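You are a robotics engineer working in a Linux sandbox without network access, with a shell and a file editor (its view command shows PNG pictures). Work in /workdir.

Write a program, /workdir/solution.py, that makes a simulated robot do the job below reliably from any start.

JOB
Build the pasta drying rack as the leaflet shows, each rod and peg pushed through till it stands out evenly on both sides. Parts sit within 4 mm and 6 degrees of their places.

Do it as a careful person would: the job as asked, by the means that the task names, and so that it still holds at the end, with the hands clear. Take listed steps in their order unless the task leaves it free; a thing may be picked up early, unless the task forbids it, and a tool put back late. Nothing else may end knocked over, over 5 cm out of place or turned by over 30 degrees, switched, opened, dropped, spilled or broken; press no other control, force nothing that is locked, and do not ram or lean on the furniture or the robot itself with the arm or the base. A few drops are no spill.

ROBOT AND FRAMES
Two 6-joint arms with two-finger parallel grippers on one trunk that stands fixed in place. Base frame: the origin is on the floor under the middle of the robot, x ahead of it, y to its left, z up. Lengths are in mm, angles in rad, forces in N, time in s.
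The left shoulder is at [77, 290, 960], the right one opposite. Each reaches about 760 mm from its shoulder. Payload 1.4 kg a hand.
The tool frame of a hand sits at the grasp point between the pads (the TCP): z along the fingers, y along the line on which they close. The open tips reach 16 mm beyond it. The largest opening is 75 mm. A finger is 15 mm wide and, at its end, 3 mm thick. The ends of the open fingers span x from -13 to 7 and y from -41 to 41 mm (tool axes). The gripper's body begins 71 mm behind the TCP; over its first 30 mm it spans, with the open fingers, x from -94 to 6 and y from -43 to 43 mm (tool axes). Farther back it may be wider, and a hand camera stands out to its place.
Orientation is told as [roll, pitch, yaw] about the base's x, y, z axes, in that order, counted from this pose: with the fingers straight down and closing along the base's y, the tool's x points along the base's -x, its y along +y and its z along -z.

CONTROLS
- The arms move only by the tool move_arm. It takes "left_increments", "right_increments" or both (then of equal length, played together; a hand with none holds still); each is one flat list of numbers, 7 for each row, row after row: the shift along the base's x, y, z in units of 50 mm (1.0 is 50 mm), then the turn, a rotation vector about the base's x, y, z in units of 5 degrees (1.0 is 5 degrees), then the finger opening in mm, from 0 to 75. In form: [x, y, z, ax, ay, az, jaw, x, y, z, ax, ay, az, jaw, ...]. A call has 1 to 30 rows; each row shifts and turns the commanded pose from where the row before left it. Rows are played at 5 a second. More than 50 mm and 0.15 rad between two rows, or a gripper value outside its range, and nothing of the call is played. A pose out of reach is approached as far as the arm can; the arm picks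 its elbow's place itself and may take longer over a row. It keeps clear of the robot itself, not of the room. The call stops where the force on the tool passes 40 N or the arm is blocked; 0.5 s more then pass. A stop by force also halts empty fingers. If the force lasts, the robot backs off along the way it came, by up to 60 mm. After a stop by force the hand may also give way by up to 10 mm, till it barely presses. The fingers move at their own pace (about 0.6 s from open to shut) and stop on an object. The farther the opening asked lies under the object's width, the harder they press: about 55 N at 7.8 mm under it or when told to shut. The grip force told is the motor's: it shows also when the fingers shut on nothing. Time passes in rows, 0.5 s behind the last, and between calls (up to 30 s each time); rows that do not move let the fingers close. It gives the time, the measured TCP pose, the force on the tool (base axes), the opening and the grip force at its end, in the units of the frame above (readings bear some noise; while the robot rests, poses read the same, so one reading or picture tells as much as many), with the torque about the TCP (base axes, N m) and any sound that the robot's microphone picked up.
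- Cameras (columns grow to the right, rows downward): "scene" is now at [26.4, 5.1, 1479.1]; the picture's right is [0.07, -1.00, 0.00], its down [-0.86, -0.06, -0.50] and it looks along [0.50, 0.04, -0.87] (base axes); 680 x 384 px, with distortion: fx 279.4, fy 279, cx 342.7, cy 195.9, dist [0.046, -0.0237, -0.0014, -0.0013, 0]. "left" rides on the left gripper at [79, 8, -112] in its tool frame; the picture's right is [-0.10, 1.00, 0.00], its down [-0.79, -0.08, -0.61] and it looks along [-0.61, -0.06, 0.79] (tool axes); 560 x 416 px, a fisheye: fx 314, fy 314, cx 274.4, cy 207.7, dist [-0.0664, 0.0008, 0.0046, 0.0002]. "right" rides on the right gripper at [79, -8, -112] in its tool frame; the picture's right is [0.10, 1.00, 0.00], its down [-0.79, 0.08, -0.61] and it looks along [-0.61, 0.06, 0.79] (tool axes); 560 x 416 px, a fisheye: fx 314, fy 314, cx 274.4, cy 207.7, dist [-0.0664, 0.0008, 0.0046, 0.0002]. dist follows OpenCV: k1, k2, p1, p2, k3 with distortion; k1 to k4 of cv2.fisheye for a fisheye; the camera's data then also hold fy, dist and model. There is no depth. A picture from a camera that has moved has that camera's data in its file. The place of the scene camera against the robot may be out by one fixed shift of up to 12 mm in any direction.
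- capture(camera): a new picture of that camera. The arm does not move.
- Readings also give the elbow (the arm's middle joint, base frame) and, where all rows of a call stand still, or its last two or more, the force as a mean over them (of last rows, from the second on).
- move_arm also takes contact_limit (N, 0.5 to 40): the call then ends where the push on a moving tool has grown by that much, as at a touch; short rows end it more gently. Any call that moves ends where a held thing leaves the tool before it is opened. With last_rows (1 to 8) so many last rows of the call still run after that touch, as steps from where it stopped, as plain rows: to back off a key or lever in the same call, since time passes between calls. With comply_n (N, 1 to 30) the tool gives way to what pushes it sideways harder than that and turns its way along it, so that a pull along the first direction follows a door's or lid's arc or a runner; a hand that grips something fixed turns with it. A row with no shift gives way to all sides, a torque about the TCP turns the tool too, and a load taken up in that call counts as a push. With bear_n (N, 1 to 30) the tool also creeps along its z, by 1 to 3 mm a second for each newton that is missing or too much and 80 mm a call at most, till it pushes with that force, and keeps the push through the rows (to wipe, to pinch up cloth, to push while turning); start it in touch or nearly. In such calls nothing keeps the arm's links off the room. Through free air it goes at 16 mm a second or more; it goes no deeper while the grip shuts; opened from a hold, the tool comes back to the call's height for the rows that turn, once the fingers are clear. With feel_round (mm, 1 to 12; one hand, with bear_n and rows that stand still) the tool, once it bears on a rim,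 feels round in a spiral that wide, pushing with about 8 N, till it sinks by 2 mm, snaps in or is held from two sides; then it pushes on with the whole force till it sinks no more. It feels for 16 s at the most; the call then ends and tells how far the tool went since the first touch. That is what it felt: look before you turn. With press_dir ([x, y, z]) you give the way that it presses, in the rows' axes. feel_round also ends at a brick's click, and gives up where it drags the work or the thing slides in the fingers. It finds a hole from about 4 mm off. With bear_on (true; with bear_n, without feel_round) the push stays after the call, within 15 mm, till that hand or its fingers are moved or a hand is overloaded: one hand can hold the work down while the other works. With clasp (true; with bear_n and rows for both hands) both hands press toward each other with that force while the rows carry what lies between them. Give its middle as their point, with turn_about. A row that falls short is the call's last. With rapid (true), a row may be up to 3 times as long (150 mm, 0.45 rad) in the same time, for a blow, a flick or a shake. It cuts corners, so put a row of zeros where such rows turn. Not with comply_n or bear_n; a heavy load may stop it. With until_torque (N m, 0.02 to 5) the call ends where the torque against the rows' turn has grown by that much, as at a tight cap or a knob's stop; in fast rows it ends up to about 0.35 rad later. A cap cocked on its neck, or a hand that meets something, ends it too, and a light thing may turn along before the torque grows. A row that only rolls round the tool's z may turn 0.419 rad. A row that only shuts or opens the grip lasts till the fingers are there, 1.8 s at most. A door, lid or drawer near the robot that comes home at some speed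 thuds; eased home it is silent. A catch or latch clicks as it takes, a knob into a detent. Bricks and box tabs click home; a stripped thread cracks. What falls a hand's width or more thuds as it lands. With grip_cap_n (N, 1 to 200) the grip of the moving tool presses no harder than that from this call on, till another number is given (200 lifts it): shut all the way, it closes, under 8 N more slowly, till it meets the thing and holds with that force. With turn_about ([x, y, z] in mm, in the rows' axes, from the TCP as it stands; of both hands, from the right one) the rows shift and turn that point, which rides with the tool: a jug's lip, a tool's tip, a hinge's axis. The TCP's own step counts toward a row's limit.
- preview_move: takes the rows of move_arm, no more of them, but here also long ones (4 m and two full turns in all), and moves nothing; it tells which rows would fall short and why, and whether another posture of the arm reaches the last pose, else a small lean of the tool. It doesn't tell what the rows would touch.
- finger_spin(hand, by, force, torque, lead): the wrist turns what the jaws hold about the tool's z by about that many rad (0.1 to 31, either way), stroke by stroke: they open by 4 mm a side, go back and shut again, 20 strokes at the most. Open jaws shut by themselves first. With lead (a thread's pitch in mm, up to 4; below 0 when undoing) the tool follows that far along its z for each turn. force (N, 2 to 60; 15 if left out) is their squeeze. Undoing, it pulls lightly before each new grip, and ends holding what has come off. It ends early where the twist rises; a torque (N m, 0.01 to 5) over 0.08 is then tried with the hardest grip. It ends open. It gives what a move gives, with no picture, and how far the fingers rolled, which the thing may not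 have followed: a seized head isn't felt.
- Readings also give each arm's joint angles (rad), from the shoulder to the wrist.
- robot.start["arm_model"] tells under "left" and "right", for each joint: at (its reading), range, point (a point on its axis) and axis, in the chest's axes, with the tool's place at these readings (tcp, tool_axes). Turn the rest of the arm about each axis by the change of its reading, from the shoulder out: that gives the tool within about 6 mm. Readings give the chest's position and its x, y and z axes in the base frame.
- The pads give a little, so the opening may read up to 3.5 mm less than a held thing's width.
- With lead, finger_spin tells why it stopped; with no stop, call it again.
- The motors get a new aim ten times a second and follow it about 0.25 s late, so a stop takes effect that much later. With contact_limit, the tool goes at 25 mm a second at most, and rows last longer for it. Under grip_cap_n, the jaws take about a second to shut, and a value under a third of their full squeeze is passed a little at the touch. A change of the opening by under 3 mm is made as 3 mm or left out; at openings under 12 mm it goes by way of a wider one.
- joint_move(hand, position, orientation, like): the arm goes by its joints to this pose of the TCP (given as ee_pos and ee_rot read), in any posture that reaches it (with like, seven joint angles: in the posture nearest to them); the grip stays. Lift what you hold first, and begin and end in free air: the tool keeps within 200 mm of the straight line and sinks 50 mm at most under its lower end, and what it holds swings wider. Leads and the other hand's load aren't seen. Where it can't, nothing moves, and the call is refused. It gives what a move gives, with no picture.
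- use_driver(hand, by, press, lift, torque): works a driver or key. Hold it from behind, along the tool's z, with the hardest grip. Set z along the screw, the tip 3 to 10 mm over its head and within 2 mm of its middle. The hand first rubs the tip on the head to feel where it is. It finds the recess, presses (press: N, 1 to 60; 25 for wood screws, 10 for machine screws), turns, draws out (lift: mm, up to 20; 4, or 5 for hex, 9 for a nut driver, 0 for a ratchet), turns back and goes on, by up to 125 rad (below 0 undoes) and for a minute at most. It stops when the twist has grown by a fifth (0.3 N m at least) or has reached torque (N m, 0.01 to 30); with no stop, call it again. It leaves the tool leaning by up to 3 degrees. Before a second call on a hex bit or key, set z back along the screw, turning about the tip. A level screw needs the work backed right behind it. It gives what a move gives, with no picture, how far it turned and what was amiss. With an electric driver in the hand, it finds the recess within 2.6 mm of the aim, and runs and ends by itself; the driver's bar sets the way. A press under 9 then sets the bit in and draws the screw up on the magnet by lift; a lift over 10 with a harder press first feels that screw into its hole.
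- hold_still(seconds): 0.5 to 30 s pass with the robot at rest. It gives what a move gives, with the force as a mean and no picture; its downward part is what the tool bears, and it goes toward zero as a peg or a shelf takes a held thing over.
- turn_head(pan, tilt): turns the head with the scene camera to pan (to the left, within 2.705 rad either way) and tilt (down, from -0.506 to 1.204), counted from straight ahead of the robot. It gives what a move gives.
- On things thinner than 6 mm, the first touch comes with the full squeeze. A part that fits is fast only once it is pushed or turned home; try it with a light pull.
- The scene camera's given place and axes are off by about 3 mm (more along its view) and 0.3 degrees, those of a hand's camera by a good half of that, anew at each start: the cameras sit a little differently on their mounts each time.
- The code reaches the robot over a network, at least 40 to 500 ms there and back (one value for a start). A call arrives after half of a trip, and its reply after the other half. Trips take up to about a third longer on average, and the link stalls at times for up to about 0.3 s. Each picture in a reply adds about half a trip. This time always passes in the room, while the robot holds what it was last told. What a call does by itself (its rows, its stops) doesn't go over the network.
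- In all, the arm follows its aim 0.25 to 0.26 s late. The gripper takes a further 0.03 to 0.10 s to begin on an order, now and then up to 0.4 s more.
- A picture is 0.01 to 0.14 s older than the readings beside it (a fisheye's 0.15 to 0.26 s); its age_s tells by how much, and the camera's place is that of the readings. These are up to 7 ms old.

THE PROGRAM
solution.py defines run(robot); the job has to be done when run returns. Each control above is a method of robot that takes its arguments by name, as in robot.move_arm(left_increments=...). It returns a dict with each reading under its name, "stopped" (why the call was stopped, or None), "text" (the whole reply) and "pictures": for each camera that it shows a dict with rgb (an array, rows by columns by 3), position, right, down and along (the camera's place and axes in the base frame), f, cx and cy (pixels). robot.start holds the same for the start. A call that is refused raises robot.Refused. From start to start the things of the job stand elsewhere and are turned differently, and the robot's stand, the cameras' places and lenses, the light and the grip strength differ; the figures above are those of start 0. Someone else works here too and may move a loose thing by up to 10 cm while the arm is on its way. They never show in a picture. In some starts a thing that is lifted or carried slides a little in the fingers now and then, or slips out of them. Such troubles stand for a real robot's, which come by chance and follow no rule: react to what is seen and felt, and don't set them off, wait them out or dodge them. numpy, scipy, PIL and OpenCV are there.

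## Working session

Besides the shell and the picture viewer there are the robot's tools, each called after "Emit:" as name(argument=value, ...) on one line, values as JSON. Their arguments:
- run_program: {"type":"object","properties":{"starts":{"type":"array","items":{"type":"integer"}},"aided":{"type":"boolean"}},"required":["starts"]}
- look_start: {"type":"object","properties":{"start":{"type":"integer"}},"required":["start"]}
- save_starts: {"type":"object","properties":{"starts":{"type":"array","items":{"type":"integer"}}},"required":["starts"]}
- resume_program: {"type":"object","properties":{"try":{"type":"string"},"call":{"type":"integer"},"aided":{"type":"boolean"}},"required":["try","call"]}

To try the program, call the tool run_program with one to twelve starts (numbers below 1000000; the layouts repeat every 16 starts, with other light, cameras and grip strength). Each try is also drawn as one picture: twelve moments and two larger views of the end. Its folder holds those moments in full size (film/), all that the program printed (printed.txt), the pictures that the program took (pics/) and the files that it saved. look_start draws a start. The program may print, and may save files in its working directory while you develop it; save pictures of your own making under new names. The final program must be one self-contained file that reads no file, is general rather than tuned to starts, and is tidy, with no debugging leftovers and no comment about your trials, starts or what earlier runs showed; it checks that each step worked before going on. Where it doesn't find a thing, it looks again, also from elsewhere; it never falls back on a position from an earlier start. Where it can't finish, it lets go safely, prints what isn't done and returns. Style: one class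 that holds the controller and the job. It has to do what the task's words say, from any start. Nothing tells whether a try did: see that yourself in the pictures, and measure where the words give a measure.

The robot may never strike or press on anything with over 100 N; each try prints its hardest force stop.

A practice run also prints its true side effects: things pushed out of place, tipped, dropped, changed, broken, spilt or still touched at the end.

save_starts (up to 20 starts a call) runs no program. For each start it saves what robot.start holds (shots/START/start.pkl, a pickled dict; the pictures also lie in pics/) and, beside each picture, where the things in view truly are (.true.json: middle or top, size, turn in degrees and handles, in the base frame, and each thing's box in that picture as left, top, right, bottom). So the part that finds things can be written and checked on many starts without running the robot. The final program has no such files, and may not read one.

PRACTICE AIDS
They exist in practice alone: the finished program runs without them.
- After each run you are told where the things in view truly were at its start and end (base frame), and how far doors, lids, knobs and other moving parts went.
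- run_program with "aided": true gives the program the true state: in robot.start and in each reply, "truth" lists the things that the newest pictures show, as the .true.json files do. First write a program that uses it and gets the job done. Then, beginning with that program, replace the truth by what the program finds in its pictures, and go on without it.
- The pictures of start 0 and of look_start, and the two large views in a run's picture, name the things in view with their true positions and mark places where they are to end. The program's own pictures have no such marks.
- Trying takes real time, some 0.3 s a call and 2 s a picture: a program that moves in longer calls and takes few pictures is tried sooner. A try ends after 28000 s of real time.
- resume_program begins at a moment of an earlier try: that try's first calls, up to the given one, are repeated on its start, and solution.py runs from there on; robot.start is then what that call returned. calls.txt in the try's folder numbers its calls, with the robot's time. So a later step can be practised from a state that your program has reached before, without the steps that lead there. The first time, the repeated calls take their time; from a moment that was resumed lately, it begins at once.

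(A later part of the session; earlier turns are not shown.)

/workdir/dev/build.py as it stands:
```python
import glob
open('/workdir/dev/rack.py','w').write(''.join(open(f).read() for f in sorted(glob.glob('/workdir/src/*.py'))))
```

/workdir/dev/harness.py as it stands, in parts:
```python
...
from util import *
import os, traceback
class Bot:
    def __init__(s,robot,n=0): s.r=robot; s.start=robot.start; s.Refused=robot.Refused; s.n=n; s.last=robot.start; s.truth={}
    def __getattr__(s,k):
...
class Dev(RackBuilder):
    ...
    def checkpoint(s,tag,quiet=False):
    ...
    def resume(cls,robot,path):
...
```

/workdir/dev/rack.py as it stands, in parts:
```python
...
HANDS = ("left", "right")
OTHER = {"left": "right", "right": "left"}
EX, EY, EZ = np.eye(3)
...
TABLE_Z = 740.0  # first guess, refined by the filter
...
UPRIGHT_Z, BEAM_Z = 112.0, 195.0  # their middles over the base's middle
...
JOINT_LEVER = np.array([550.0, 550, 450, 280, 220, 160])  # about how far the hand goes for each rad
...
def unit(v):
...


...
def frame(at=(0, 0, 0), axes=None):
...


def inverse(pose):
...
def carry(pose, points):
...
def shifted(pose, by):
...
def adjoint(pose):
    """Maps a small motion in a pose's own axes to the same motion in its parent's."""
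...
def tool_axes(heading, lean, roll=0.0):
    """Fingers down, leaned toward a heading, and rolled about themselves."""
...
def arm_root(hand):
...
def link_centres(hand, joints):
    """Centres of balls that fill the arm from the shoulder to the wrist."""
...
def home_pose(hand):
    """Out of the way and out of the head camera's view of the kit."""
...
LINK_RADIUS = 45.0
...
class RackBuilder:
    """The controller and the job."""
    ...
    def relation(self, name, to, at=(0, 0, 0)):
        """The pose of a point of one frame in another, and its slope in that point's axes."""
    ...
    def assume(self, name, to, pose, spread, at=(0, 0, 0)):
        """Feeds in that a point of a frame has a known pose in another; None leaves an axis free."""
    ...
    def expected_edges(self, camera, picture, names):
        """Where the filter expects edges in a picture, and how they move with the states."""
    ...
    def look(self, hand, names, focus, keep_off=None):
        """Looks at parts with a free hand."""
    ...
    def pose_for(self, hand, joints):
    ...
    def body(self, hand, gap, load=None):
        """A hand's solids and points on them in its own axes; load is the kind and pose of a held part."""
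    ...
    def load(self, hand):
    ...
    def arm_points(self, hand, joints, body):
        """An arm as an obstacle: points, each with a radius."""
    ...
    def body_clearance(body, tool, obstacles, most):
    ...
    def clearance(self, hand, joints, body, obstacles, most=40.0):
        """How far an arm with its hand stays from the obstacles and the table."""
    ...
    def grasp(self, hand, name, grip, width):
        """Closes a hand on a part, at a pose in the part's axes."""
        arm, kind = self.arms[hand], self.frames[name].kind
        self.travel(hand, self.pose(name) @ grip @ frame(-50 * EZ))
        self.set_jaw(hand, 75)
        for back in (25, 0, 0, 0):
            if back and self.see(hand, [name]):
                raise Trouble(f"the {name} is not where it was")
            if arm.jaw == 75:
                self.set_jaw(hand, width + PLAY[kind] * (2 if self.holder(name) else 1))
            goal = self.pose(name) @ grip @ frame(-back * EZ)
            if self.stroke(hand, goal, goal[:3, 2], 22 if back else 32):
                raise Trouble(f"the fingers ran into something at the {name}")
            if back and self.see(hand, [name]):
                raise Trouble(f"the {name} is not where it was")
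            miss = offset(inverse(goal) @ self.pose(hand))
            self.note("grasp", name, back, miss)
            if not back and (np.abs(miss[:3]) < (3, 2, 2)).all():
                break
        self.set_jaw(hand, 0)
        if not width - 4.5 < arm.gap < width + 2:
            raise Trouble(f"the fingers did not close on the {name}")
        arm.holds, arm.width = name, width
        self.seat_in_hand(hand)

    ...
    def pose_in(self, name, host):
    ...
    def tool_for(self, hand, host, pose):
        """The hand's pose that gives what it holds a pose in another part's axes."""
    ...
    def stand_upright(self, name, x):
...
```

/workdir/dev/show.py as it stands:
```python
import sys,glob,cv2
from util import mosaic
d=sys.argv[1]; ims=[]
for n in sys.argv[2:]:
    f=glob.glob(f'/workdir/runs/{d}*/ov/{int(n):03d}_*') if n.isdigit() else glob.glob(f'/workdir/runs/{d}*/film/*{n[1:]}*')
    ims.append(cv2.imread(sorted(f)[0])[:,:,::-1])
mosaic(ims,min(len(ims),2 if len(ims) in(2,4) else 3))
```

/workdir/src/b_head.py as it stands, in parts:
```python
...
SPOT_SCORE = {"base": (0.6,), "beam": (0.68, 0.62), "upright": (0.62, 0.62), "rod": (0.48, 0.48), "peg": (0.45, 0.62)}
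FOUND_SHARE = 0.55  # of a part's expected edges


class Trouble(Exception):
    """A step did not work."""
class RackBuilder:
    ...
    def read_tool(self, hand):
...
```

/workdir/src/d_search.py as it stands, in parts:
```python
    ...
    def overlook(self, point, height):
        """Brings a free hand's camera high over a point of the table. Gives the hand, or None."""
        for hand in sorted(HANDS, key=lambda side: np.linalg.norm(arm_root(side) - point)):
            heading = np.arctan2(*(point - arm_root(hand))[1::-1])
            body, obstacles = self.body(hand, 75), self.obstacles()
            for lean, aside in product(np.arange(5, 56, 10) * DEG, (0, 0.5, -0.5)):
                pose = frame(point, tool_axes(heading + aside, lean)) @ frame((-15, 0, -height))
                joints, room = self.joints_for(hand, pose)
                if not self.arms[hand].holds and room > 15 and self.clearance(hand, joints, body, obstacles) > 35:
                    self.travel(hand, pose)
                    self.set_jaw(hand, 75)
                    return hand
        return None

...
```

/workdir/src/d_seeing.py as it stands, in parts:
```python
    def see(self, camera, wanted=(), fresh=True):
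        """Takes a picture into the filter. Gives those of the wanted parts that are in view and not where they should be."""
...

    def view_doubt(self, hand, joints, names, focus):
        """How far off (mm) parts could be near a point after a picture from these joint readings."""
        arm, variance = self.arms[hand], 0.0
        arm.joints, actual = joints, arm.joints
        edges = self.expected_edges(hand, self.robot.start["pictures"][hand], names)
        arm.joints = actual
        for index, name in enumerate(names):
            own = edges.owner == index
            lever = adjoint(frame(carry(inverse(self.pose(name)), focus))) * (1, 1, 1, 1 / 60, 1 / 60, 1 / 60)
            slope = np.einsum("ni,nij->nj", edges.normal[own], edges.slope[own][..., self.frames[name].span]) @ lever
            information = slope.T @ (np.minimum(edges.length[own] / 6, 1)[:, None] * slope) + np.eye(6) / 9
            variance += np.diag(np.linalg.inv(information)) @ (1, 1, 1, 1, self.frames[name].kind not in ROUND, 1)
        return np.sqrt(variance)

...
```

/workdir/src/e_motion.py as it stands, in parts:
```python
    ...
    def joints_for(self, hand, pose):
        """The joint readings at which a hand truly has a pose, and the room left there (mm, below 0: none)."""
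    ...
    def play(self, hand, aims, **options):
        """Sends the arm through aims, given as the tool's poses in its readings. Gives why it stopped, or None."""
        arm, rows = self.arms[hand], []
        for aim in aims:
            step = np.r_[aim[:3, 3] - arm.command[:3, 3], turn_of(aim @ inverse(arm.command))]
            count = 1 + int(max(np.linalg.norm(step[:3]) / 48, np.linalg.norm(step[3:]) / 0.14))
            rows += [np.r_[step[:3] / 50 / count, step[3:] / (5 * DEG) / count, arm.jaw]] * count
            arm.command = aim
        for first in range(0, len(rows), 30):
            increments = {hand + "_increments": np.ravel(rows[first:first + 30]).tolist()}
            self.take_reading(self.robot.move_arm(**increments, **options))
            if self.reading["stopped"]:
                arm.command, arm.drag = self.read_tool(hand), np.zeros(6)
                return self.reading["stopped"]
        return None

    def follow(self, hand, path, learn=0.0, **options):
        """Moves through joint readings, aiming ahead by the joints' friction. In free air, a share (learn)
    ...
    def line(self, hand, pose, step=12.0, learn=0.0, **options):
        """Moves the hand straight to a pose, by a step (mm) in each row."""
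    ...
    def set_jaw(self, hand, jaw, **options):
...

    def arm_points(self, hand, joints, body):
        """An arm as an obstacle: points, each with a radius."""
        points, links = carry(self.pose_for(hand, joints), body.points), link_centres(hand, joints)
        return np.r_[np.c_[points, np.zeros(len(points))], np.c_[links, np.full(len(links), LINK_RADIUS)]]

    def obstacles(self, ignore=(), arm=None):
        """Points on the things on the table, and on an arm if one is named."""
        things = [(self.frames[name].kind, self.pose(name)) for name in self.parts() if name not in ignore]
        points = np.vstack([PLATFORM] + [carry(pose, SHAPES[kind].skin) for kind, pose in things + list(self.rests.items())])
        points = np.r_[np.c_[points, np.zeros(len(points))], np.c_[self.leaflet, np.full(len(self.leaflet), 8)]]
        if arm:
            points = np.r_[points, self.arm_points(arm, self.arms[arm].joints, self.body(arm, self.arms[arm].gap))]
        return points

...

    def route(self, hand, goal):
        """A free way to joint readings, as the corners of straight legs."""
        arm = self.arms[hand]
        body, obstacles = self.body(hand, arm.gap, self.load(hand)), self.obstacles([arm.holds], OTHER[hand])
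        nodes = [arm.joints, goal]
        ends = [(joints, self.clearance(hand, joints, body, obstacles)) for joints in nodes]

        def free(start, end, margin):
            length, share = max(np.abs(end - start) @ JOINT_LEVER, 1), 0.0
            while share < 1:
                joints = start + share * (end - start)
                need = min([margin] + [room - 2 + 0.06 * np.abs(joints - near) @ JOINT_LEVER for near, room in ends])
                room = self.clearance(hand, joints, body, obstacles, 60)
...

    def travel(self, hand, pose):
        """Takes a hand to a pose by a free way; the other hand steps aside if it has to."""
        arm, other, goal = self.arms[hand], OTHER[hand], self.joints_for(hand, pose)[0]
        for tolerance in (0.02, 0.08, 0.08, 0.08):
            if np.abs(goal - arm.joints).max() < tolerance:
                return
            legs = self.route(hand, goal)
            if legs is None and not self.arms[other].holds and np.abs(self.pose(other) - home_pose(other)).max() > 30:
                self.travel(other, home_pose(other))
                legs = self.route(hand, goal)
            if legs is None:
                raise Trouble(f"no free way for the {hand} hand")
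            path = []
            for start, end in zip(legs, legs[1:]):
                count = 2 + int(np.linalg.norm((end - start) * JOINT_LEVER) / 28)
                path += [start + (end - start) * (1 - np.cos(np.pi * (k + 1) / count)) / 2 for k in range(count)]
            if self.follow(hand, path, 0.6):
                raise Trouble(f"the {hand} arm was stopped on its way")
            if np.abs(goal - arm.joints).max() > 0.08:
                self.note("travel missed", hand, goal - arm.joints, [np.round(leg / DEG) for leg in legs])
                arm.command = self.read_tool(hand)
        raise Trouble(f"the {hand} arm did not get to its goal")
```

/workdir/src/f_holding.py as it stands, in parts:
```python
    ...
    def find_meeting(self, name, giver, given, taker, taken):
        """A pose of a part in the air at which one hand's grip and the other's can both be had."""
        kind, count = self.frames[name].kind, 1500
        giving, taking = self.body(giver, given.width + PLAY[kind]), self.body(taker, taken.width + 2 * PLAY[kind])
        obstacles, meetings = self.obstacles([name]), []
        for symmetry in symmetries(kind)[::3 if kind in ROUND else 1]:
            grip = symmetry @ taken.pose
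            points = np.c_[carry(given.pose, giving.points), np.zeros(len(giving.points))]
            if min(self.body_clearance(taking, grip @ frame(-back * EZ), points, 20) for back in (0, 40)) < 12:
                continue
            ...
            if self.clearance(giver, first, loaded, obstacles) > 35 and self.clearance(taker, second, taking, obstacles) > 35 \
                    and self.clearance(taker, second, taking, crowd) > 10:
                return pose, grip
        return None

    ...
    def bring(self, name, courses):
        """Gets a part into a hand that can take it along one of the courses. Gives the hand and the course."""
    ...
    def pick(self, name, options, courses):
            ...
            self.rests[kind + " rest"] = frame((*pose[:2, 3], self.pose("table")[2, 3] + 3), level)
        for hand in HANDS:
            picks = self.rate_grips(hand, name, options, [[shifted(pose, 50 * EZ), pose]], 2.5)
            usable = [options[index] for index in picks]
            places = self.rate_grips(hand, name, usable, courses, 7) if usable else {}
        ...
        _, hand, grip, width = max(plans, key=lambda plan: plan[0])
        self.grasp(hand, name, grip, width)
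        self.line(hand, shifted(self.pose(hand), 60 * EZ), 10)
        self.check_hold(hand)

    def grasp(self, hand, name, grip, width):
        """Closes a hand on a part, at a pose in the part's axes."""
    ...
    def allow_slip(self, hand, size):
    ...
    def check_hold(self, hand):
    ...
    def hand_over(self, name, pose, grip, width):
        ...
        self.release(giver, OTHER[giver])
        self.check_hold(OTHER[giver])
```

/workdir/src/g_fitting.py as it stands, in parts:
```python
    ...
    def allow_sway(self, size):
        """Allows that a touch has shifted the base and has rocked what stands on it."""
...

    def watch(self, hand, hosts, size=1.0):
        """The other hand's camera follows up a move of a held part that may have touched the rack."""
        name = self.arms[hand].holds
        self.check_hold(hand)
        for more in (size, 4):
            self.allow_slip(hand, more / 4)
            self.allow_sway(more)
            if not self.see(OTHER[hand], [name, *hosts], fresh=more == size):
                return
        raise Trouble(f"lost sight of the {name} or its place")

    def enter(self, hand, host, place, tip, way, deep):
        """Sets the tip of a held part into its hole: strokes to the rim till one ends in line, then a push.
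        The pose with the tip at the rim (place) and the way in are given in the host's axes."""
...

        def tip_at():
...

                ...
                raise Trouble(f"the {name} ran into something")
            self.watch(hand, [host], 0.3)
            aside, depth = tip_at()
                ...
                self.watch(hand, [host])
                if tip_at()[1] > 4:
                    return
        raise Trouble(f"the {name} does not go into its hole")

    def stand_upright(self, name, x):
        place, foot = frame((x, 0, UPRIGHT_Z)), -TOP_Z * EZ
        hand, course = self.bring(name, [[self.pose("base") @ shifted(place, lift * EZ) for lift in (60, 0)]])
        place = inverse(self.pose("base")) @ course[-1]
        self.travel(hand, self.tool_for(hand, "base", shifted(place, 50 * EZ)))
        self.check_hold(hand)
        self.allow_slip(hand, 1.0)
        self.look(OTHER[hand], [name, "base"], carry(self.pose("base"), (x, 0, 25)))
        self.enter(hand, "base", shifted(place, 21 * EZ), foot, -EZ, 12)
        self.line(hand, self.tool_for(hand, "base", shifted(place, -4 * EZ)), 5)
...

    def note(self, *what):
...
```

```bash
cd /workdir/dev && cat > t11.py <<'EOF'
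from util import *
from harness import Dev
import re, collections
log=pickle.load(open('/workdir/runs/013_start0/log.pkl','rb'))
st=pickle.load(open('/workdir/shots/0/start.pkl','rb'))
c=RackBuilder(SimpleNamespace(start=st))
B={h:c.body(h,75) for h in HANDS}
D=[]
for paths,t in log:
    m=[int(x) for x in re.findall(r'\(row (\d+): the arm would meet the other',t)]
    other=[int(x) for x in re.findall(r'\(row (\d+): (?!the arm would meet the other)',t)]
    if other: print(t[:150]); continue
    k=min(m)-1 if m else 30
    if m: D.append((paths['left'][k],paths['right'][k],1,len(m)))
    if k>0: D.append((paths['left'][k-1],paths['right'][k-1],0,0))
pickle.dump(D,open('selfcol.pkl','wb'))
def mine(ql,qr):
    return min(c.clearance('left',ql,B['left'],c.arm_points('right',qr,B['right']),150),c.clearance('right',qr,B['right'],c.arm_points('left',ql,B['left']),150))
def pair(ql,qr):
    a=c.body_clearance(B['left'],c.pose_for('left',ql),c.arm_points('right',qr,B['right']),150)
    b=c.body_clearance(B['right'],c.pose_for('right',qr),c.arm_points('left',ql,B['left']),150)
    return min(a,b)
v=np.array([(pair(a,b),y) for a,b,y,_ in D])
print('bad',np.percentile(v[v[:,1]==1,0],[0,10,50,75,90,97,100]))
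print('ok',np.percentile(v[v[:,1]==0,0],[0,3,10,25,50]))
# nearest points for worst
for a,b,y,n in D:
    if y and pair(a,b)>28:
        A=c.arm_points('left',a,B['left']); C=c.arm_points('right',b,B['right'])
        d=cdist(A[:,:3],C[:,:3])-A[:,3:]-C[:,3]; i,j=np.unravel_index(d.argmin(),d.shape)
        print(round(pair(a,b)),round(d.min()),n,carry(inverse(c.pose_for('left',a)),A[i,:3]).round(),A[i,3],carry(inverse(c.pose_for('right',b)),C[j,:3]).round(),C[j,3])
EOF
python t11.py
```

```text
left hand would fall short: row 29, 30 (row 29: the arm would meet the robot's body; short by 11.0 mm and 0.035 rad; no clear posture reaches the last
bad [-32.57 -23.98 -13.75  -6.89   3.92  14.04  24.66]
ok [-57.75 -33.73 -20.13 -13.8   -8.34]
```

```bash
cd /workdir/dev && sed -i 's/pair(a,b)>28/pair(a,b)>2/' t11.py && python t11.py | tail -22
```

```text
left hand would fall short: row 29, 30 (row 29: the arm would meet the robot's body; short by 11.0 mm and 0.035 rad; no clear posture reaches the last
bad [-32.57 -23.98 -13.75  -6.89   3.92  14.04  24.66]
ok [-57.75 -33.73 -20.13 -13.8   -8.34]
6 8 2 [ -8. -40.  16.] 0.0 [ -1.  44. -92.] 0.0
10 25 2 [  7. -61. -52.] 0.0 [ -44.    0. -166.] 45.0
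13 26 2 [ -44.    0. -166.] 45.0 [ -44.   -0. -166.] 45.0
5 15 2 [-94.  44. -92.] 0.0 [-27.  44. -77.] 0.0
13 17 2 [ -44.    0. -166.] 45.0 [ -44.    0. -166.] 45.0
19 22 2 [-94. -44. -92.] 0.0 [  7.  54. -29.] 0.0
2 7 2 [  7. -50. -14.] 0.0 [  37.   14. -115.] 0.0
25 31 2 [ -44.    0. -166.] 45.0 [-65.  57. -61.] 0.0
4 19 2 [ -44.    0. -166.] 45.0 [-94. -26. -63.] 0.0
7 12 2 [-94.   0. -92.] 0.0 [ -76.   32. -150.] 0.0
20 25 2 [ -44.    0. -166.] 45.0 [-44.  51. -32.] 0.0
4 15 2 [-94.  35. -63.] 0.0 [-94.   0. -92.] 0.0
7 9 2 [  7. -45.   1.] 0.0 [-94. -35. -77.] 0.0
7 19 2 [-65. -57. -61.] 0.0 [ -44.    0. -166.] 45.0
24 27 2 [  7. -62. -52.] 0.0 [ -44.    0. -166.] 45.0
```

```bash
cd /workdir && python - <<'EOF'
p='src/e_motion.py'; s=open(p).read()
s=s.replace('''            if self.reading["stopped"]:
                arm.command, arm.drag = self.read_tool(hand), np.zeros(6)
                return self.reading["stopped"]
        return None
''','''            if self.reading["stopped"] or "out of reach" in self.reading["text"]:
                arm.command, arm.drag = self.read_tool(hand), np.zeros(6)
                return self.reading["stopped"] or SHORT
        return None
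''')
s=s.replace('''    def arm_points(self, hand, joints, body):
        """An arm as an obstacle: points, each with a radius."""
        points, links = carry(self.pose_for(hand, joints), body.points), link_centres(hand, joints)
        return np.r_[np.c_[points, np.zeros(len(points))], np.c_[links, np.full(len(links), LINK_RADIUS)]]

    def obstacles(self, ignore=(), arm=None):''','''    def arm_points(self, hand, joints, body, berth=0.0):
        """An arm as an obstacle: points, each with a radius."""
        points, links = carry(self.pose_for(hand, joints), body.points), link_centres(hand, joints)
        return np.r_[np.c_[points, np.full(len(points), berth)], np.c_[links, np.full(len(links), LINK_RADIUS + berth)]]

    def obstacles(self, ignore=(), arm=None, berth=15.0):''')
s=s.replace("self.body(arm, self.arms[arm].gap))]","self.body(arm, self.arms[arm].gap), berth)]")
s=s.replace('''    def route(self, hand, goal):''','''    def route(self, hand, goal, berth):''')
s=s.replace("self.obstacles([arm.holds], OTHER[hand])\n","self.obstacles([arm.holds], OTHER[hand], berth)\n")
a=s.index('    def travel(')
s=s[:a]+'''    def travel(self, hand, pose):
        """Takes a hand to a pose by a free way, with a wider berth for the other arm if the robot holds it back."""
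        arm, goal = self.arms[hand], self.joints_for(hand, pose)[0]
        for attempt in range(5):
            if np.abs(goal - arm.joints).max() < (0.08 if attempt else 0.02):
                return
            legs = self.route(hand, goal, 15.0 + 15 * attempt)
            if legs is None:
                raise Trouble(f"no free way for the {hand} hand")
            path = []
            for start, end in zip(legs, legs[1:]):
                count = 2 + int(np.linalg.norm((end - start) * JOINT_LEVER) / 28)
                path += [start + (end - start) * (1 - np.cos(np.pi * (k + 1) / count)) / 2 for k in range(count)]
            if self.follow(hand, path, 0.6) not in (None, SHORT):
                raise Trouble(f"the {hand} arm was stopped on its way")
        raise Trouble(f"the {hand} arm did not get to its goal")

    def park(self, *hands):
        for hand in hands:
            if np.abs(self.pose(hand) - home_pose(hand)).max() > 40:
                self.travel(hand, home_pose(hand))
'''
open(p,'w').write(s)
p='src/b_head.py'; s=open(p).read()
s=s.replace("FOUND_SHARE = 0.55  # of a part's expected edges\n","FOUND_SHARE = 0.55  # of a part's expected edges\nSHORT = \"a row fell short\"\n")
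open(p,'w').write(s)
p='src/d_search.py'; s=open(p).read()
s=s.replace('''        for hand in HANDS:
            self.travel(hand, home_pose(hand))
''','''        self.park(*HANDS)
''')
s=s.replace('''                    self.travel(hand, pose)
                    self.set_jaw(hand, 75)''','''                    self.park(OTHER[hand])
                    self.travel(hand, pose)
                    self.set_jaw(hand, 75)''')
open(p,'w').write(s)
p='src/f_holding.py'; s=open(p).read()
s=s.replace('''        self.grasp(hand, name, grip, width)
        self.line(hand, shifted(self.pose(hand), 60 * EZ), 10)''','''        self.park(OTHER[hand])
        self.grasp(hand, name, grip, width)
        self.line(hand, shifted(self.pose(hand), 60 * EZ), 10)''')
s=s.replace('''        self.check_hold(OTHER[giver])
''','''        self.check_hold(OTHER[giver])
        self.park(giver)
''')
s=s.replace("for back in (0, 40)) < 12:","for back in (0, 40)) < 20:").replace("self.clearance(taker, second, taking, crowd) > 10","self.clearance(taker, second, taking, crowd) > 18")
open(p,'w').write(s)
EOF
python dev/build.py; cat > solution.py <<'EOF'
import sys; sys.path.insert(0,'/workdir/dev')
from harness import *
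@guarded
def run(robot):
    c=Dev.resume(robot,'/workdir/runs/010_start0/ck/0.pkl'); c.quiet=True
    x=-c.pose_in('upright 0','base')[0,3]
    c.stand_upright('upright 1',np.sign(x)*112); c.checkpoint('uprights')
    pose=c.pose('beam'); place=frame((0,0,BEAM_Z))
    hand,course=c.bring('beam',[[c.pose('base')@shifted(place,l*EZ) for l in (80,0)]])
    print(hand,c.load(hand)[1]); c.checkpoint('beam')
    c.travel(hand,c.tool_for(hand,'base',shifted(inverse(c.pose('base'))@course[-1],70*EZ)))
    c.allow_slip(hand,1); c.checkpoint('beam_over')
    for x in (112,-112):
        c.look(OTHER[hand],['beam','upright 0' if x*c.pose_in('upright 0','base')[0,3]>0 else 'upright 1'],carry(c.pose('base'),(x,0,240)))
EOF
```

```text
(no output)
```

Emit:
resume_program(try="010_start0", call=56)

```text
start 0: the program ran to its end; ended at 264 s after 74 calls; force stops 0; side effects: stendi post is still touched; picture: runs/014_start0/film.png
truly, at the start (base frame, mm): rack base middle [559.0, 46.0, 751.0], turned -95.0 degrees; top beam middle [587.0, 208.0, 754.0], turned -92.0 degrees; upright middle [537.0, 305.0, 751.0], turned 6.0 degrees; locking peg middle [613.0, -128.0, 761.0], turned -89.0 degrees; upright middle [534.0, 408.0, 751.0], turned 20.0 degrees; locking peg middle [653.0, -128.0, 761.0], turned -89.0 degrees; drying rod middle [356.0, -257.0, 762.0], turned -93.0 degrees; drying rod middle [394.0, -259.0, 762.0], turned -93.0 degrees; drying rod middle [432.0, -261.0, 762.0], turned -93.0 degrees; drying rod middle [470.0, -263.0, 762.0], turned -93.0 degrees; drying rod middle [508.0, -265.0, 762.0], turned -93.0 degrees; rod rest middle [432.0, -261.0, 751.0], turned -93.0 degrees
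truly, at the end (base frame, mm): rack base middle [559.0, 46.0, 751.0], turned -95.0 degrees; top beam middle [587.0, 208.0, 754.0], turned -92.0 degrees; upright middle [447.0, 61.0, 884.0], turned -95.0 degrees; locking peg middle [613.0, -128.0, 761.0], turned -89.0 degrees; upright middle [670.0, 37.0, 864.0], turned -95.0 degrees; locking peg middle [653.0, -128.0, 761.0], turned -89.0 degrees; drying rod middle [356.0, -257.0, 762.0], turned -93.0 degrees; drying rod middle [394.0, -259.0, 762.0], turned -93.0 degrees; drying rod middle [432.0, -261.0, 762.0], turned -93.0 degrees; drying rod middle [470.0, -263.0, 762.0], turned -93.0 degrees; drying rod middle [508.0, -265.0, 762.0], turned -93.0 degrees; peg rest middle [633.0, -128.0, 750.0], turned -89.0 degrees; rod rest middle [432.0, -261.0, 751.0], turned -93.0 degrees; leaflet middle [855.0, -62.0, 873.0], turned -83.0 degrees
 -1.89  1.22  0.    0.    0.01]
[75] grasp upright 1 0 [0.24 0.03 0.34 0.   0.   0.  ]
[86] tip upright 1 [ 0.67 -3.05  1.84] [-0.31 -0.13 -0.07] [1.1  1.59 0.65]
[88] tip upright 1 [-0.13 -1.7  -1.79] [-0.18  0.21  0.05] [0.98 1.4  0.59]
[90] tip upright 1 [-0.12 -0.37 -1.78] [-0.31 -0.07 -0.01] [0.9  1.27 0.56]
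[92] tip upright 1 [ 4.73  5.33 -2.23] [ 1.26 -1.01  0.06] [0.94 1.27 0.56]
[94] tip upright 1 [ 0.94 -0.7  -1.54] [ 0.01 -0.22 -0.05] [0.88 1.22 0.54]
[96] tip upright 1 [ 3.69  3.38 -2.07] [ 0.81 -0.84 -0.14] [0.9  1.2  0.54]
[98] tip upright 1 [ 1.19 -0.16 -1.92] [ 0.06 -0.06 -0.03] [0.85 1.17 0.54]
[100] tip upright 1 [ 4.93  4.49 -2.1 ] [ 1.07 -1.05 -0.26] [0.89 1.17 0.53]
[102] tip upright 1 [-1.5  -0.85 -1.39] [-0.    0.23  0.07] [0.84 1.17 0.57]
[104] tip upright 1 [ 0.02  0.47 -2.07] [ 0.2  -0.08  0.2 ] [0.8  1.11 0.5 ]
[106] tip upright 1 [ 3.92  4.92 -2.16] [ 1.08 -1.06 -0.32] [0.86 1.13 0.53]
[108] tip upright 1 [ 0.59 -0.21 -0.94] [-0.16 -0.22  0.04] [0.82 1.12 0.53]
[110] tip upright 1 [ 3.66  4.25 -2.43] [ 0.72 -0.78 -0.17] [0.85 1.12 0.56]
[112] tip upright 1 [ 1.45  2.32 -2.11] [ 0.51 -0.06 -0.12] [0.82 1.1  0.51]
[114] tip upright 1 [-0.2  -2.06 -1.94] [-0.26  0.02 -0.15] [0.78 1.06 0.49]
[116] tip upright 1 [ 0.19 -0.83 -1.56] [-0.09 -0.11 -0.22] [0.75 1.02 0.47]
[118] tip upright 1 [ 2.2   3.43 -2.29] [ 0.7  -0.46 -0.07] [0.8  1.05 0.49]
[120] tip upright 1 [-0.21 -0.31 -1.27] [-0.03  0.12  0.15] [0.77 1.05 0.49]
[122] tip upright 1 [ 4.03  5.84 -2.29] [ 1.18 -0.73  0.01] [0.83 1.08 0.52]
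[124] tip upright 1 [-0.8   0.32 -1.27] [0.05 0.3  0.08] [0.8  1.08 0.52]
[126] tip upright 1 [ 4.95  4.94 -2.09] [ 1.01 -0.99  0.01] [0.88 1.15 0.54]
[128] tip upright 1 [-0.14 -0.46 -1.71] [-0.06  0.1   0.33] [0.83 1.13 0.53]
[130] tip upright 1 [ 3.72  3.64 -2.03] [ 0.94 -0.93 -0.41] [0.88 1.14 0.54]
Traceback (most recent call last):
  File "/workdir/dev/harness.py", line 56, in run
    try: f(robot)
         ~^^^^^^^
  File "solution.py", line 7, in run
    c.stand_upright('upright 1',np.sign(x)*112); c.checkpoint('uprights')
    ~~~~~~~~~~~~~~~^^^^^^^^^^^^^^^^^^^^^^^^^^^^
  File "/workdir/dev/rack.py", line 1362, in stand_upright
    self.enter(hand, "base", shifted(place, 21 * EZ), foot, -EZ, 12)
    ~~~~~~~~~~^^^^^^^^^^^^^^^^^^^^^^^^^^^^^^^^^^^^^^^^^^^^^^^^^^^^^^
  File "/workdir/dev/rack.py", line 1352, in enter
    raise Trouble(f"the {name} does not go into its hole")
rack.Trouble: the upright 1 does not go into its hole

real 75 s
```

```bash
cd /workdir/dev && python show.py 014 74 84 90 104; grep -n "see\|TEXT" ../runs/014_start0/printed.txt | head
```

```text
(no output)
```

View /workdir/pics/m.png

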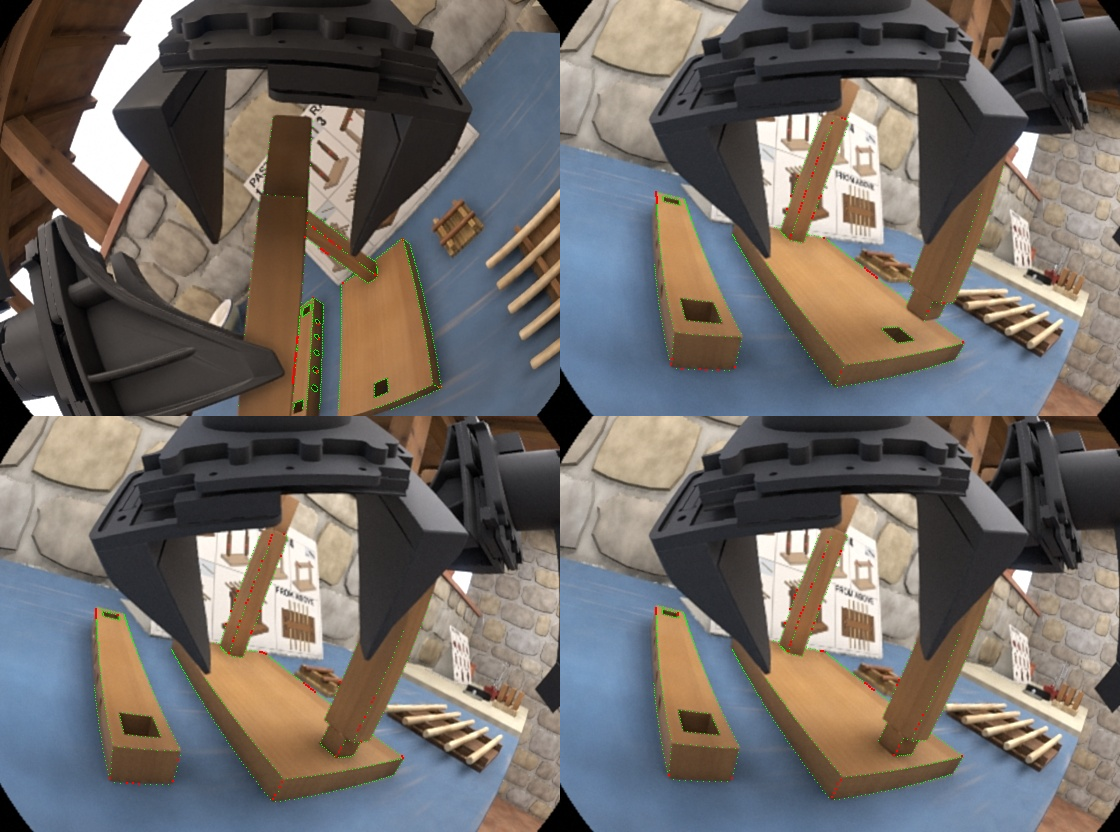

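```bash
cd /workdir && python - <<'EOF'
p='src/d_seeing.py'; s=open(p).read()
a=s.index('    def view_doubt(')
s=s[:a]+'''    def view_doubt(self, hand, joints, pair, focus):
        """The covariance of one part's pose against another's, at a point, from a picture at these joint readings."""
        arm, spread = self.arms[hand], np.zeros((6, 6))
        arm.joints, actual = joints, arm.joints
        edges = self.expected_edges(hand, self.robot.start["pictures"][hand], pair)
        arm.joints = actual
        for index, name in enumerate(pair):
            own, lever = edges.owner == index, adjoint(inverse(self.pose(name)) @ frame(focus)) / TURN_LEVER
            slope = np.einsum("ni,nij->nj", edges.normal[own], edges.slope[own][..., self.frames[name].span]) @ lever
            slope = np.c_[slope, ~edges.crease[own] / 10]
            weight = np.minimum(edges.length[own] / 6, 1) * np.where(edges.crease[own], 0.5, 1.5)
            spread += np.linalg.inv(slope.T @ (weight[:, None] * slope) + np.eye(7) / 16)[:6, :6]
        return spread

    def find_view(self, hand, pair, point, keep_off=None):
        """Free joint readings from which a hand's camera adds most to what is known of a point of one part against another."""
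        arm, count, pose = self.arms[hand], 600, self.pose(pair[0])
        focus = carry(pose, point)
        slope = TURN_LEVER[:, None] * adjoint(frame(axes=pose[:3, :3])) @ self.relation(*pair, point)[1]
        known = np.linalg.inv(slope @ self.cov @ slope.T + np.eye(6) / 50)
        toward = np.arctan2(*(focus - arm_root(hand))[1::-1])
        angles = self.random.uniform((-1.5, 0, -1.8), (1.5, 1.8, 1.8), (count, 3)) + (toward, 0, 0)
        rays = np.c_[self.random.uniform((-0.3, -0.42), (0.3, -0.1), (count, 2)), np.ones(count)]
        spots = carry(self.frames[hand + " camera"].pose, unit(rays) * self.random.uniform(170, 280, (count, 1)))
        joints, room = self.joints_for(hand, np.array([frame(focus, tool_axes(*a)) @ frame(-s) for a, s in zip(angles, spots)]))
        body, obstacles = self.body(hand, 75), self.obstacles(arm=OTHER[hand])
        if keep_off is not None:
            obstacles = np.r_[obstacles, keep_off]
        views = []
        for candidate in joints[room > 12]:
            if len(views) < 40 and carry(self.pose_for(hand, candidate), body.points)[:, 2].min() > TABLE_Z + 70 \\
                    and self.clearance(hand, candidate, body, obstacles) > 25:
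                spread = self.view_doubt(hand, candidate, pair, focus)
                doubt = np.trace(np.linalg.inv(known + np.linalg.inv(spread))) + 0.03 * np.trace(spread[:3, :3])
                views.append((doubt * (1 + np.linalg.norm((candidate - arm.joints) * JOINT_LEVER) / 2000), candidate))
        if not views:
            raise Trouble(f"the {hand} hand has no place to look from")
        return min(views, key=lambda view: view[0])[1]

    def sight(self, hand, pair, point, enough=0.5, keep_off=None):
        """A free hand looks from place after place till a point of one part is known against another well enough (mm)."""
        if self.arms[hand].jaw < 75:
            self.set_jaw(hand, 75)
        for _ in range(3):
            self.travel(hand, self.pose_for(hand, self.find_view(hand, pair, point, keep_off)))
            lost = self.see(hand, pair)
            self.note("sight", pair, lost, self.doubt(*pair, point)[:3])
            if not lost and self.doubt(*pair, point)[:3].max() < enough:
                break
        if lost:
            raise Trouble(f"the {lost[0]} is not where it should be")
'''
open(p,'w').write(s)
p='src/b_head.py'; s=open(p).read()
s=s.replace("SHORT =","TURN_LEVER = np.array([1, 1, 1, 40.0, 40, 40])  # weighs turns against shifts\nSHORT =")
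open(p,'w').write(s)
p='src/g_fitting.py'; s=open(p).read()
a=s.index('    def watch(');b=s.index('    def enter(')
s=s[:a]+'''    def watch(self, hand, hosts, size=1.0):
        """Both hands' cameras follow up a move of a held part that may have touched the rack."""
        name = self.arms[hand].holds
        self.check_hold(hand)
        for more in (size, 4):
            self.allow_slip(hand, more / 4)
            self.allow_sway(more)
            if not self.see(OTHER[hand], [name, *hosts]):
                self.see(hand)
                return
        raise Trouble(f"lost sight of the {name} or its place")

'''+s[b:]
s=s.replace('''                if tip_at()[1] > 4:
                    return
''','''                if tip_at()[1] > 4:
                    return
                on_rim = self.pose_in(name, host) @ frame(tip)
                on_rim = shifted(on_rim, way * (way @ (carry(place, tip) - on_rim[:3, 3]) + 0.3))
                self.assume(name, host, on_rim, [0.3 if abs(share) > 0.7 else None for share in way @ on_rim[:3, :3]] + [None] * 3, tip)
                tip_at()
''')
s=s.replace('''        self.look(OTHER[hand], [name, "base"], carry(self.pose("base"), (x, 0, 25)))
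''','''        self.see(hand, [name])
        self.sight(OTHER[hand], [name, "base"], foot)
''')
s=s.replace("shifted(place, 50 * EZ)))\n        self.check_hold","shifted(place, 45 * EZ)))\n        self.check_hold")
s=s.replace("self.watch(hand, [host], 0.3)","self.watch(hand, [host], 0.15)")
open(p,'w').write(s)
EOF
python dev/build.py; grep -n "" runs/014_start0/calls.txt | sed -n 76,86p; cat > solution.py <<'EOF'
import sys; sys.path.insert(0,'/workdir/dev')
from harness import *
@guarded
def run(robot):
    c=Dev.resume(robot,'/workdir/runs/010_start0/ck/0.pkl'); c.quiet=True
    x=-c.pose_in('upright 0','base')[0,3]
    c.stand_upright('upright 1',np.sign(x)*112); c.checkpoint('uprights')
    pose=c.pose('beam'); place=frame((0,0,BEAM_Z))
    hand,course=c.bring('beam',[[c.pose('base')@shifted(place,l*EZ) for l in (80,0)]])
    print(hand,c.load(hand)[1]); c.checkpoint('beam')
    c.travel(hand,c.tool_for(hand,'base',shifted(inverse(c.pose('base'))@course[-1],70*EZ)))
    c.allow_slip(hand,1); c.see(hand); c.checkpoint('beam_over')
    for n in ('upright 0','upright 1'):
        c.sight(OTHER[hand],[n,'beam'],(0,0,122))
EOF
```

```text
76:76 183.7 s move_arm
77:77 185.2 s move_arm
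78:78 187.2 s move_arm
79:79 193.8 s move_arm
80:80 195.8 s move_arm
81:81 202.1 s move_arm
82:82 203.9 s move_arm
83:83 210.2 s move_arm
84:84 210.2 s capture
85:85 212.9 s move_arm
86:86 213.0 s capture
```

Emit:
resume_program(try="010_start0", call=56)

```text
start 0: the program ran to its end; ended at 215 s after 32 calls; force stops 0; side effects: stendi post is still touched; picture: runs/015_start0/film.png
truly, at the start (base frame, mm): rack base middle [559.0, 46.0, 751.0], turned -95.0 degrees; top beam middle [587.0, 208.0, 754.0], turned -92.0 degrees; upright middle [537.0, 305.0, 751.0], turned 6.0 degrees; locking peg middle [613.0, -128.0, 761.0], turned -89.0 degrees; upright middle [534.0, 408.0, 751.0], turned 20.0 degrees; locking peg middle [653.0, -128.0, 761.0], turned -89.0 degrees; drying rod middle [356.0, -257.0, 762.0], turned -93.0 degrees; drying rod middle [394.0, -259.0, 762.0], turned -93.0 degrees; drying rod middle [432.0, -261.0, 762.0], turned -93.0 degrees; drying rod middle [470.0, -263.0, 762.0], turned -93.0 degrees; drying rod middle [508.0, -265.0, 762.0], turned -93.0 degrees; rod rest middle [432.0, -261.0, 751.0], turned -93.0 degrees
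truly, at the end (base frame, mm): rack base middle [559.0, 46.0, 751.0], turned -95.0 degrees; top beam middle [587.0, 208.0, 754.0], turned -92.0 degrees; upright middle [447.0, 53.0, 907.0], turned -93.0 degrees; locking peg middle [613.0, -128.0, 761.0], turned -89.0 degrees; upright middle [670.0, 37.0, 864.0], turned -95.0 degrees; locking peg middle [653.0, -128.0, 761.0], turned -89.0 degrees; drying rod middle [356.0, -257.0, 762.0], turned -93.0 degrees; drying rod middle [394.0, -259.0, 762.0], turned -93.0 degrees; drying rod middle [432.0, -261.0, 762.0], turned -93.0 degrees; drying rod middle [470.0, -263.0, 762.0], turned -93.0 degrees; drying rod middle [508.0, -265.0, 762.0], turned -93.0 degrees; peg rest middle [633.0, -128.0, 750.0], turned -89.0 degrees; rod rest middle [432.0, -261.0, 751.0], turned -93.0 degrees; leaflet middle [855.0, -62.0, 873.0], turned -83.0 degrees
[64] grasp upright 1 25 [ 0.13 -2.15 -0.26  0.    0.    0.  ]
[65] grasp upright 1 0 [ 0.14  0.79 -0.48 -0.   -0.    0.  ]
[75] grasp upright 1 25 [ 0.92 -1.25 -1.38  0.01 -0.    0.01]
[76] grasp upright 1 0 [ 0.57 -0.18  0.36 -0.    0.   -0.  ]
[86] sight ['upright 1', 'base'] [] [0.47 0.71 0.44]
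[88] see left bae:0.99/894 bem:0.97/770 up0:0.62/80 up1:0.90/544
[88] sight ['upright 1', 'base'] [] [0.33 0.6  0.34]
Traceback (most recent call last):
  File "/workdir/dev/harness.py", line 56, in run
    try: f(robot)
         ~^^^^^^^
  File "solution.py", line 7, in run
    c.stand_upright('upright 1',np.sign(x)*112); c.checkpoint('uprights')
    ~~~~~~~~~~~~~~~^^^^^^^^^^^^^^^^^^^^^^^^^^^^
  File "/workdir/dev/rack.py", line 1375, in stand_upright
    self.sight(OTHER[hand], [name, "base"], foot)
    ~~~~~~~~~~^^^^^^^^^^^^^^^^^^^^^^^^^^^^^^^^^^^
  File "/workdir/dev/rack.py", line 959, in sight
    self.travel(hand, self.pose_for(hand, self.find_view(hand, pair, point, keep_off)))
                                          ~~~~~~~~~~~~~~^^^^^^^^^^^^^^^^^^^^^^^^^^^^^
  File "/workdir/dev/rack.py", line 951, in find_view
    raise Trouble(f"the {hand} hand has no place to look from")
rack.Trouble: the left hand has no place to look from

real 36 s
```

```bash
cd /workdir/dev && python show.py 015 75 84 86 88; cat > t12.py <<'EOF'
from harness import *
c=Dev.resume(None,'/workdir/runs/015_start0/ck/see88.pkl'); hand='left'
focus=carry(c.pose('upright 1'),(0,0,-122)); count=3000
toward = np.arctan2(*(focus - arm_root(hand))[1::-1])
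angles = c.random.uniform((-1.5, 0, -1.8), (1.5, 1.8, 1.8), (count, 3)) + (toward, 0, 0)
rays = np.c_[c.random.uniform((-0.4, -0.45), (0.4, 0.2), (count, 2)), np.ones(count)]
dist=c.random.uniform(170, 340, (count, 1))
spots = carry(c.frames[hand + " camera"].pose, unit(rays) * dist)
P=np.array([frame(focus, tool_axes(*a)) @ frame(-s) for a, s in zip(angles, spots)])
joints, room = c.joints_for(hand,P)
body, obstacles = c.body(hand, 75), c.obstacles(arm=OTHER[hand])
low=np.array([carry(p,body.points)[:,2].min()-740 for p in P])
print((room>12).sum(),((room>12)&(low>70)).sum(),((room>12)&(low>45)).sum())
t=time.time();n=0
for k in np.nonzero((room>12)&(low>45))[0]:
    cl=c.clearance(hand,joints[k],body,obstacles)
    if cl>25:
        n+=1
        if n<25: print((angles[k]-(toward,0,0))/DEG,rays[k,:2],dist[k].round(),low[k].round(),np.sqrt(np.diag(c.view_doubt(hand,joints[k],['upright 1','base'],focus)))[:3])
print(n,time.time()-t)
EOF
python t12.py
```

```text
1595 817 1061
[-49.63  38.36 -22.09] [-0.34 -0.01] [280.] 77.0 [1.86 3.69 4.02]
[-9.37 53.06 -5.79] [-0.25 -0.17] [339.] 85.0 [2.03 3.48 1.29]
[-59.95  35.7   22.84] [-0.2  -0.44] [296.] 153.0 [1.14 3.38 2.87]
[-12.27  14.73  19.81] [-0.4  -0.06] [295.] 107.0 [1.45 3.01 2.37]
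[-63.83  77.88  81.02] [ 0.28 -0.06] [321.] 84.0 [2.6  3.94 1.76]
[-37.39  84.11 102.42] [ 0.23 -0.29] [301.] 65.0 [2.   2.23 0.86]
[-69.21  51.26  42.32] [ 0.21 -0.22] [302.] 106.0 [0.84 3.09 1.21]
[-60.49  23.68  47.31] [-0.18 -0.18] [309.] 126.0 [0.45 2.06 1.42]
[-42.05  69.34 -22.87] [-0.14 -0.4 ] [320.] 73.0 [1.02 4.11 0.92]
[-34.8   42.78  39.24] [-0.08 -0.36] [305.] 124.0 [1.59 2.68 1.6 ]
[-77.11  29.39  93.76] [-0.34 -0.07] [327.] 83.0 [0.84 2.48 1.81]
[-33.63  15.76  -6.01] [-0.39 -0.16] [334.] 167.0 [0.7  1.09 1.33]
[-78.21  68.15  90.23] [ 0.23 -0.02] [299.] 102.0 [1.37 3.3  2.17]
[-30.84  56.14  14.24] [-0.24 -0.42] [308.] 114.0 [0.96 3.22 0.94]
[-35.39  31.95 -52.07] [ 0.3  -0.14] [315.] 77.0 [0.66 2.81 1.22]
[-25.13  81.15 -75.08] [-0.34 -0.28] [339.] 117.0 [0.48 3.04 1.36]
[-38.59  56.94 -49.34] [ 0.02 -0.3 ] [281.] 72.0 [0.81 4.05 1.15]
[-68.17  11.62  58.41] [-0.37 -0.14] [291.] 119.0 [0.73 1.22 1.07]
[-14.48  59.11 -66.31] [-0.06 -0.29] [325.] 102.0 [0.87 2.45 1.23]
[-81.67  59.31  88.31] [ 0.11 -0.02] [339.] 101.0 [1.24 3.77 1.97]
[-59.84  40.15  54.98] [-0.18 -0.4 ] [236.] 81.0 [0.53 1.91 0.95]
[-23.93  54.99 -36.9 ] [-0.27 -0.32] [321.] 141.0 [0.49 2.65 1.25]
[-65.2   73.42  83.53] [ 0.35 -0.02] [313.] 116.0 [2.44 3.3  4.27]
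[-63.76  64.32  22.93] [-0.   -0.37] [261.] 60.0 [0.9  2.97 0.49]
55 1.6383748054504395Traceback (most recent call last):
  File "/workdir/dev/show.py", line 6, in <module>
    ims.append(cv2.imread(sorted(f)[0])[:,:,::-1])
                          ~~~~~~~~~^^^
IndexError: list index out of range
```

View /workdir/pics/m.png

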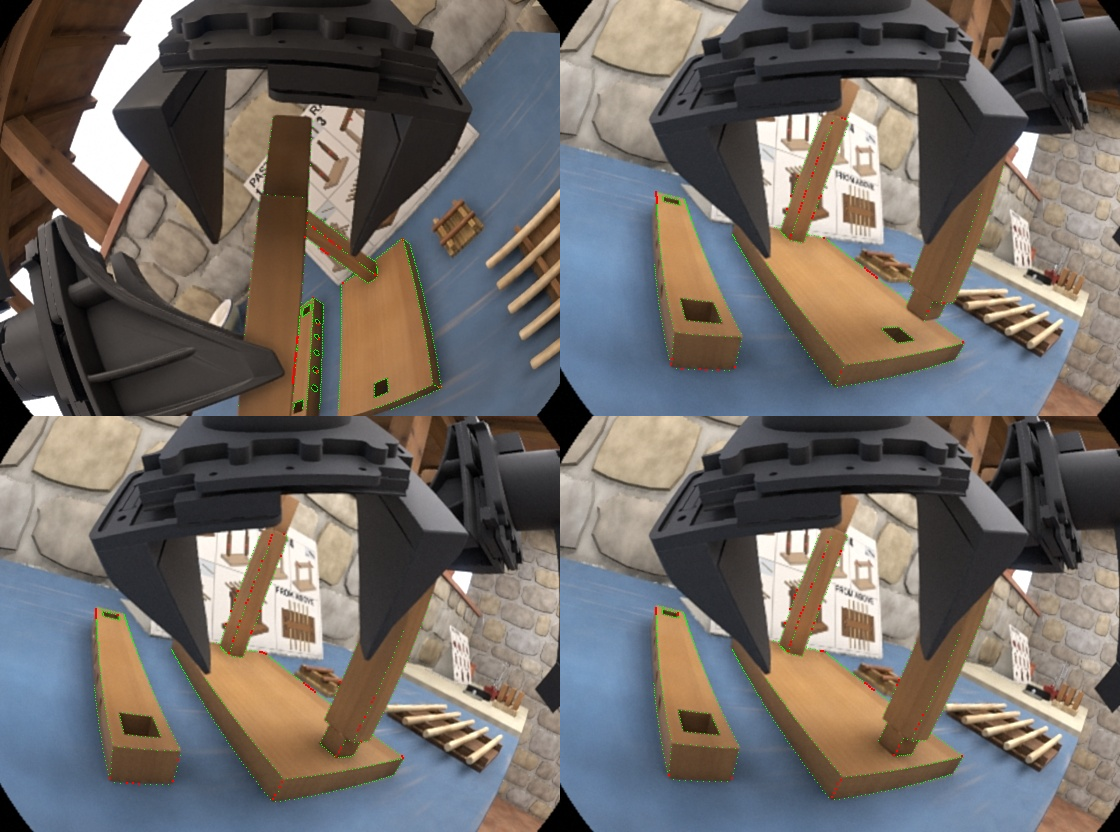

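```bash
cd /workdir && python - <<'EOF'
p='src/d_seeing.py'; s=open(p).read()
s=s.replace("arm, count, pose = self.arms[hand], 600, self.pose(pair[0])","arm, count, pose = self.arms[hand], 5000, self.pose(pair[0])")
s=s.replace('''        rays = np.c_[self.random.uniform((-0.3, -0.42), (0.3, -0.1), (count, 2)), np.ones(count)]
        spots = carry(self.frames[hand + " camera"].pose, unit(rays) * self.random.uniform(170, 280, (count, 1)))
        joints, room = self.joints_for(hand, np.array([frame(focus, tool_axes(*a)) @ frame(-s) for a, s in zip(angles, spots)]))
''','''        rays = np.c_[self.random.uniform((-0.5, -0.5), (0.5, -0.05), (count, 2)), np.ones(count)]
        spots = carry(self.frames[hand + " camera"].pose, unit(rays) * self.random.uniform(170, 330, (count, 1)))
        poses = np.array([frame(focus, tool_axes(*angle)) @ frame(-spot) for angle, spot in zip(angles, spots)])
        joints, room = self.joints_for(hand, poses)
''')
s=s.replace('''        for candidate in joints[room > 12]:
            if len(views) < 40 and carry(self.pose_for(hand, candidate), body.points)[:, 2].min() > TABLE_Z + 70 \\
                    and self.clearance(hand, candidate, body, obstacles) > 25:
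''','''        heights = (poses[:, 2, :3] @ body.points.T).min(1) + poses[:, 2, 3] - TABLE_Z
        for candidate in joints[(room > 12) & (heights > 60)]:
            if len(views) < 60 and self.clearance(hand, candidate, body, obstacles) > 25:
''')
open(p,'w').write(s)
p='dev/show.py'; s=open(p).read()
s=s.replace("d=sys.argv[1]; ims=[]","import os\nif os.path.exists('/workdir/pics/m.png'): os.remove('/workdir/pics/m.png')\nd=sys.argv[1]; ims=[]")
s=s.replace("    ims.append(","    if not f: print('no',n); continue\n    ims.append(")
open(p,'w').write(s)
EOF
python dev/build.py
```

```text
(no output)
```

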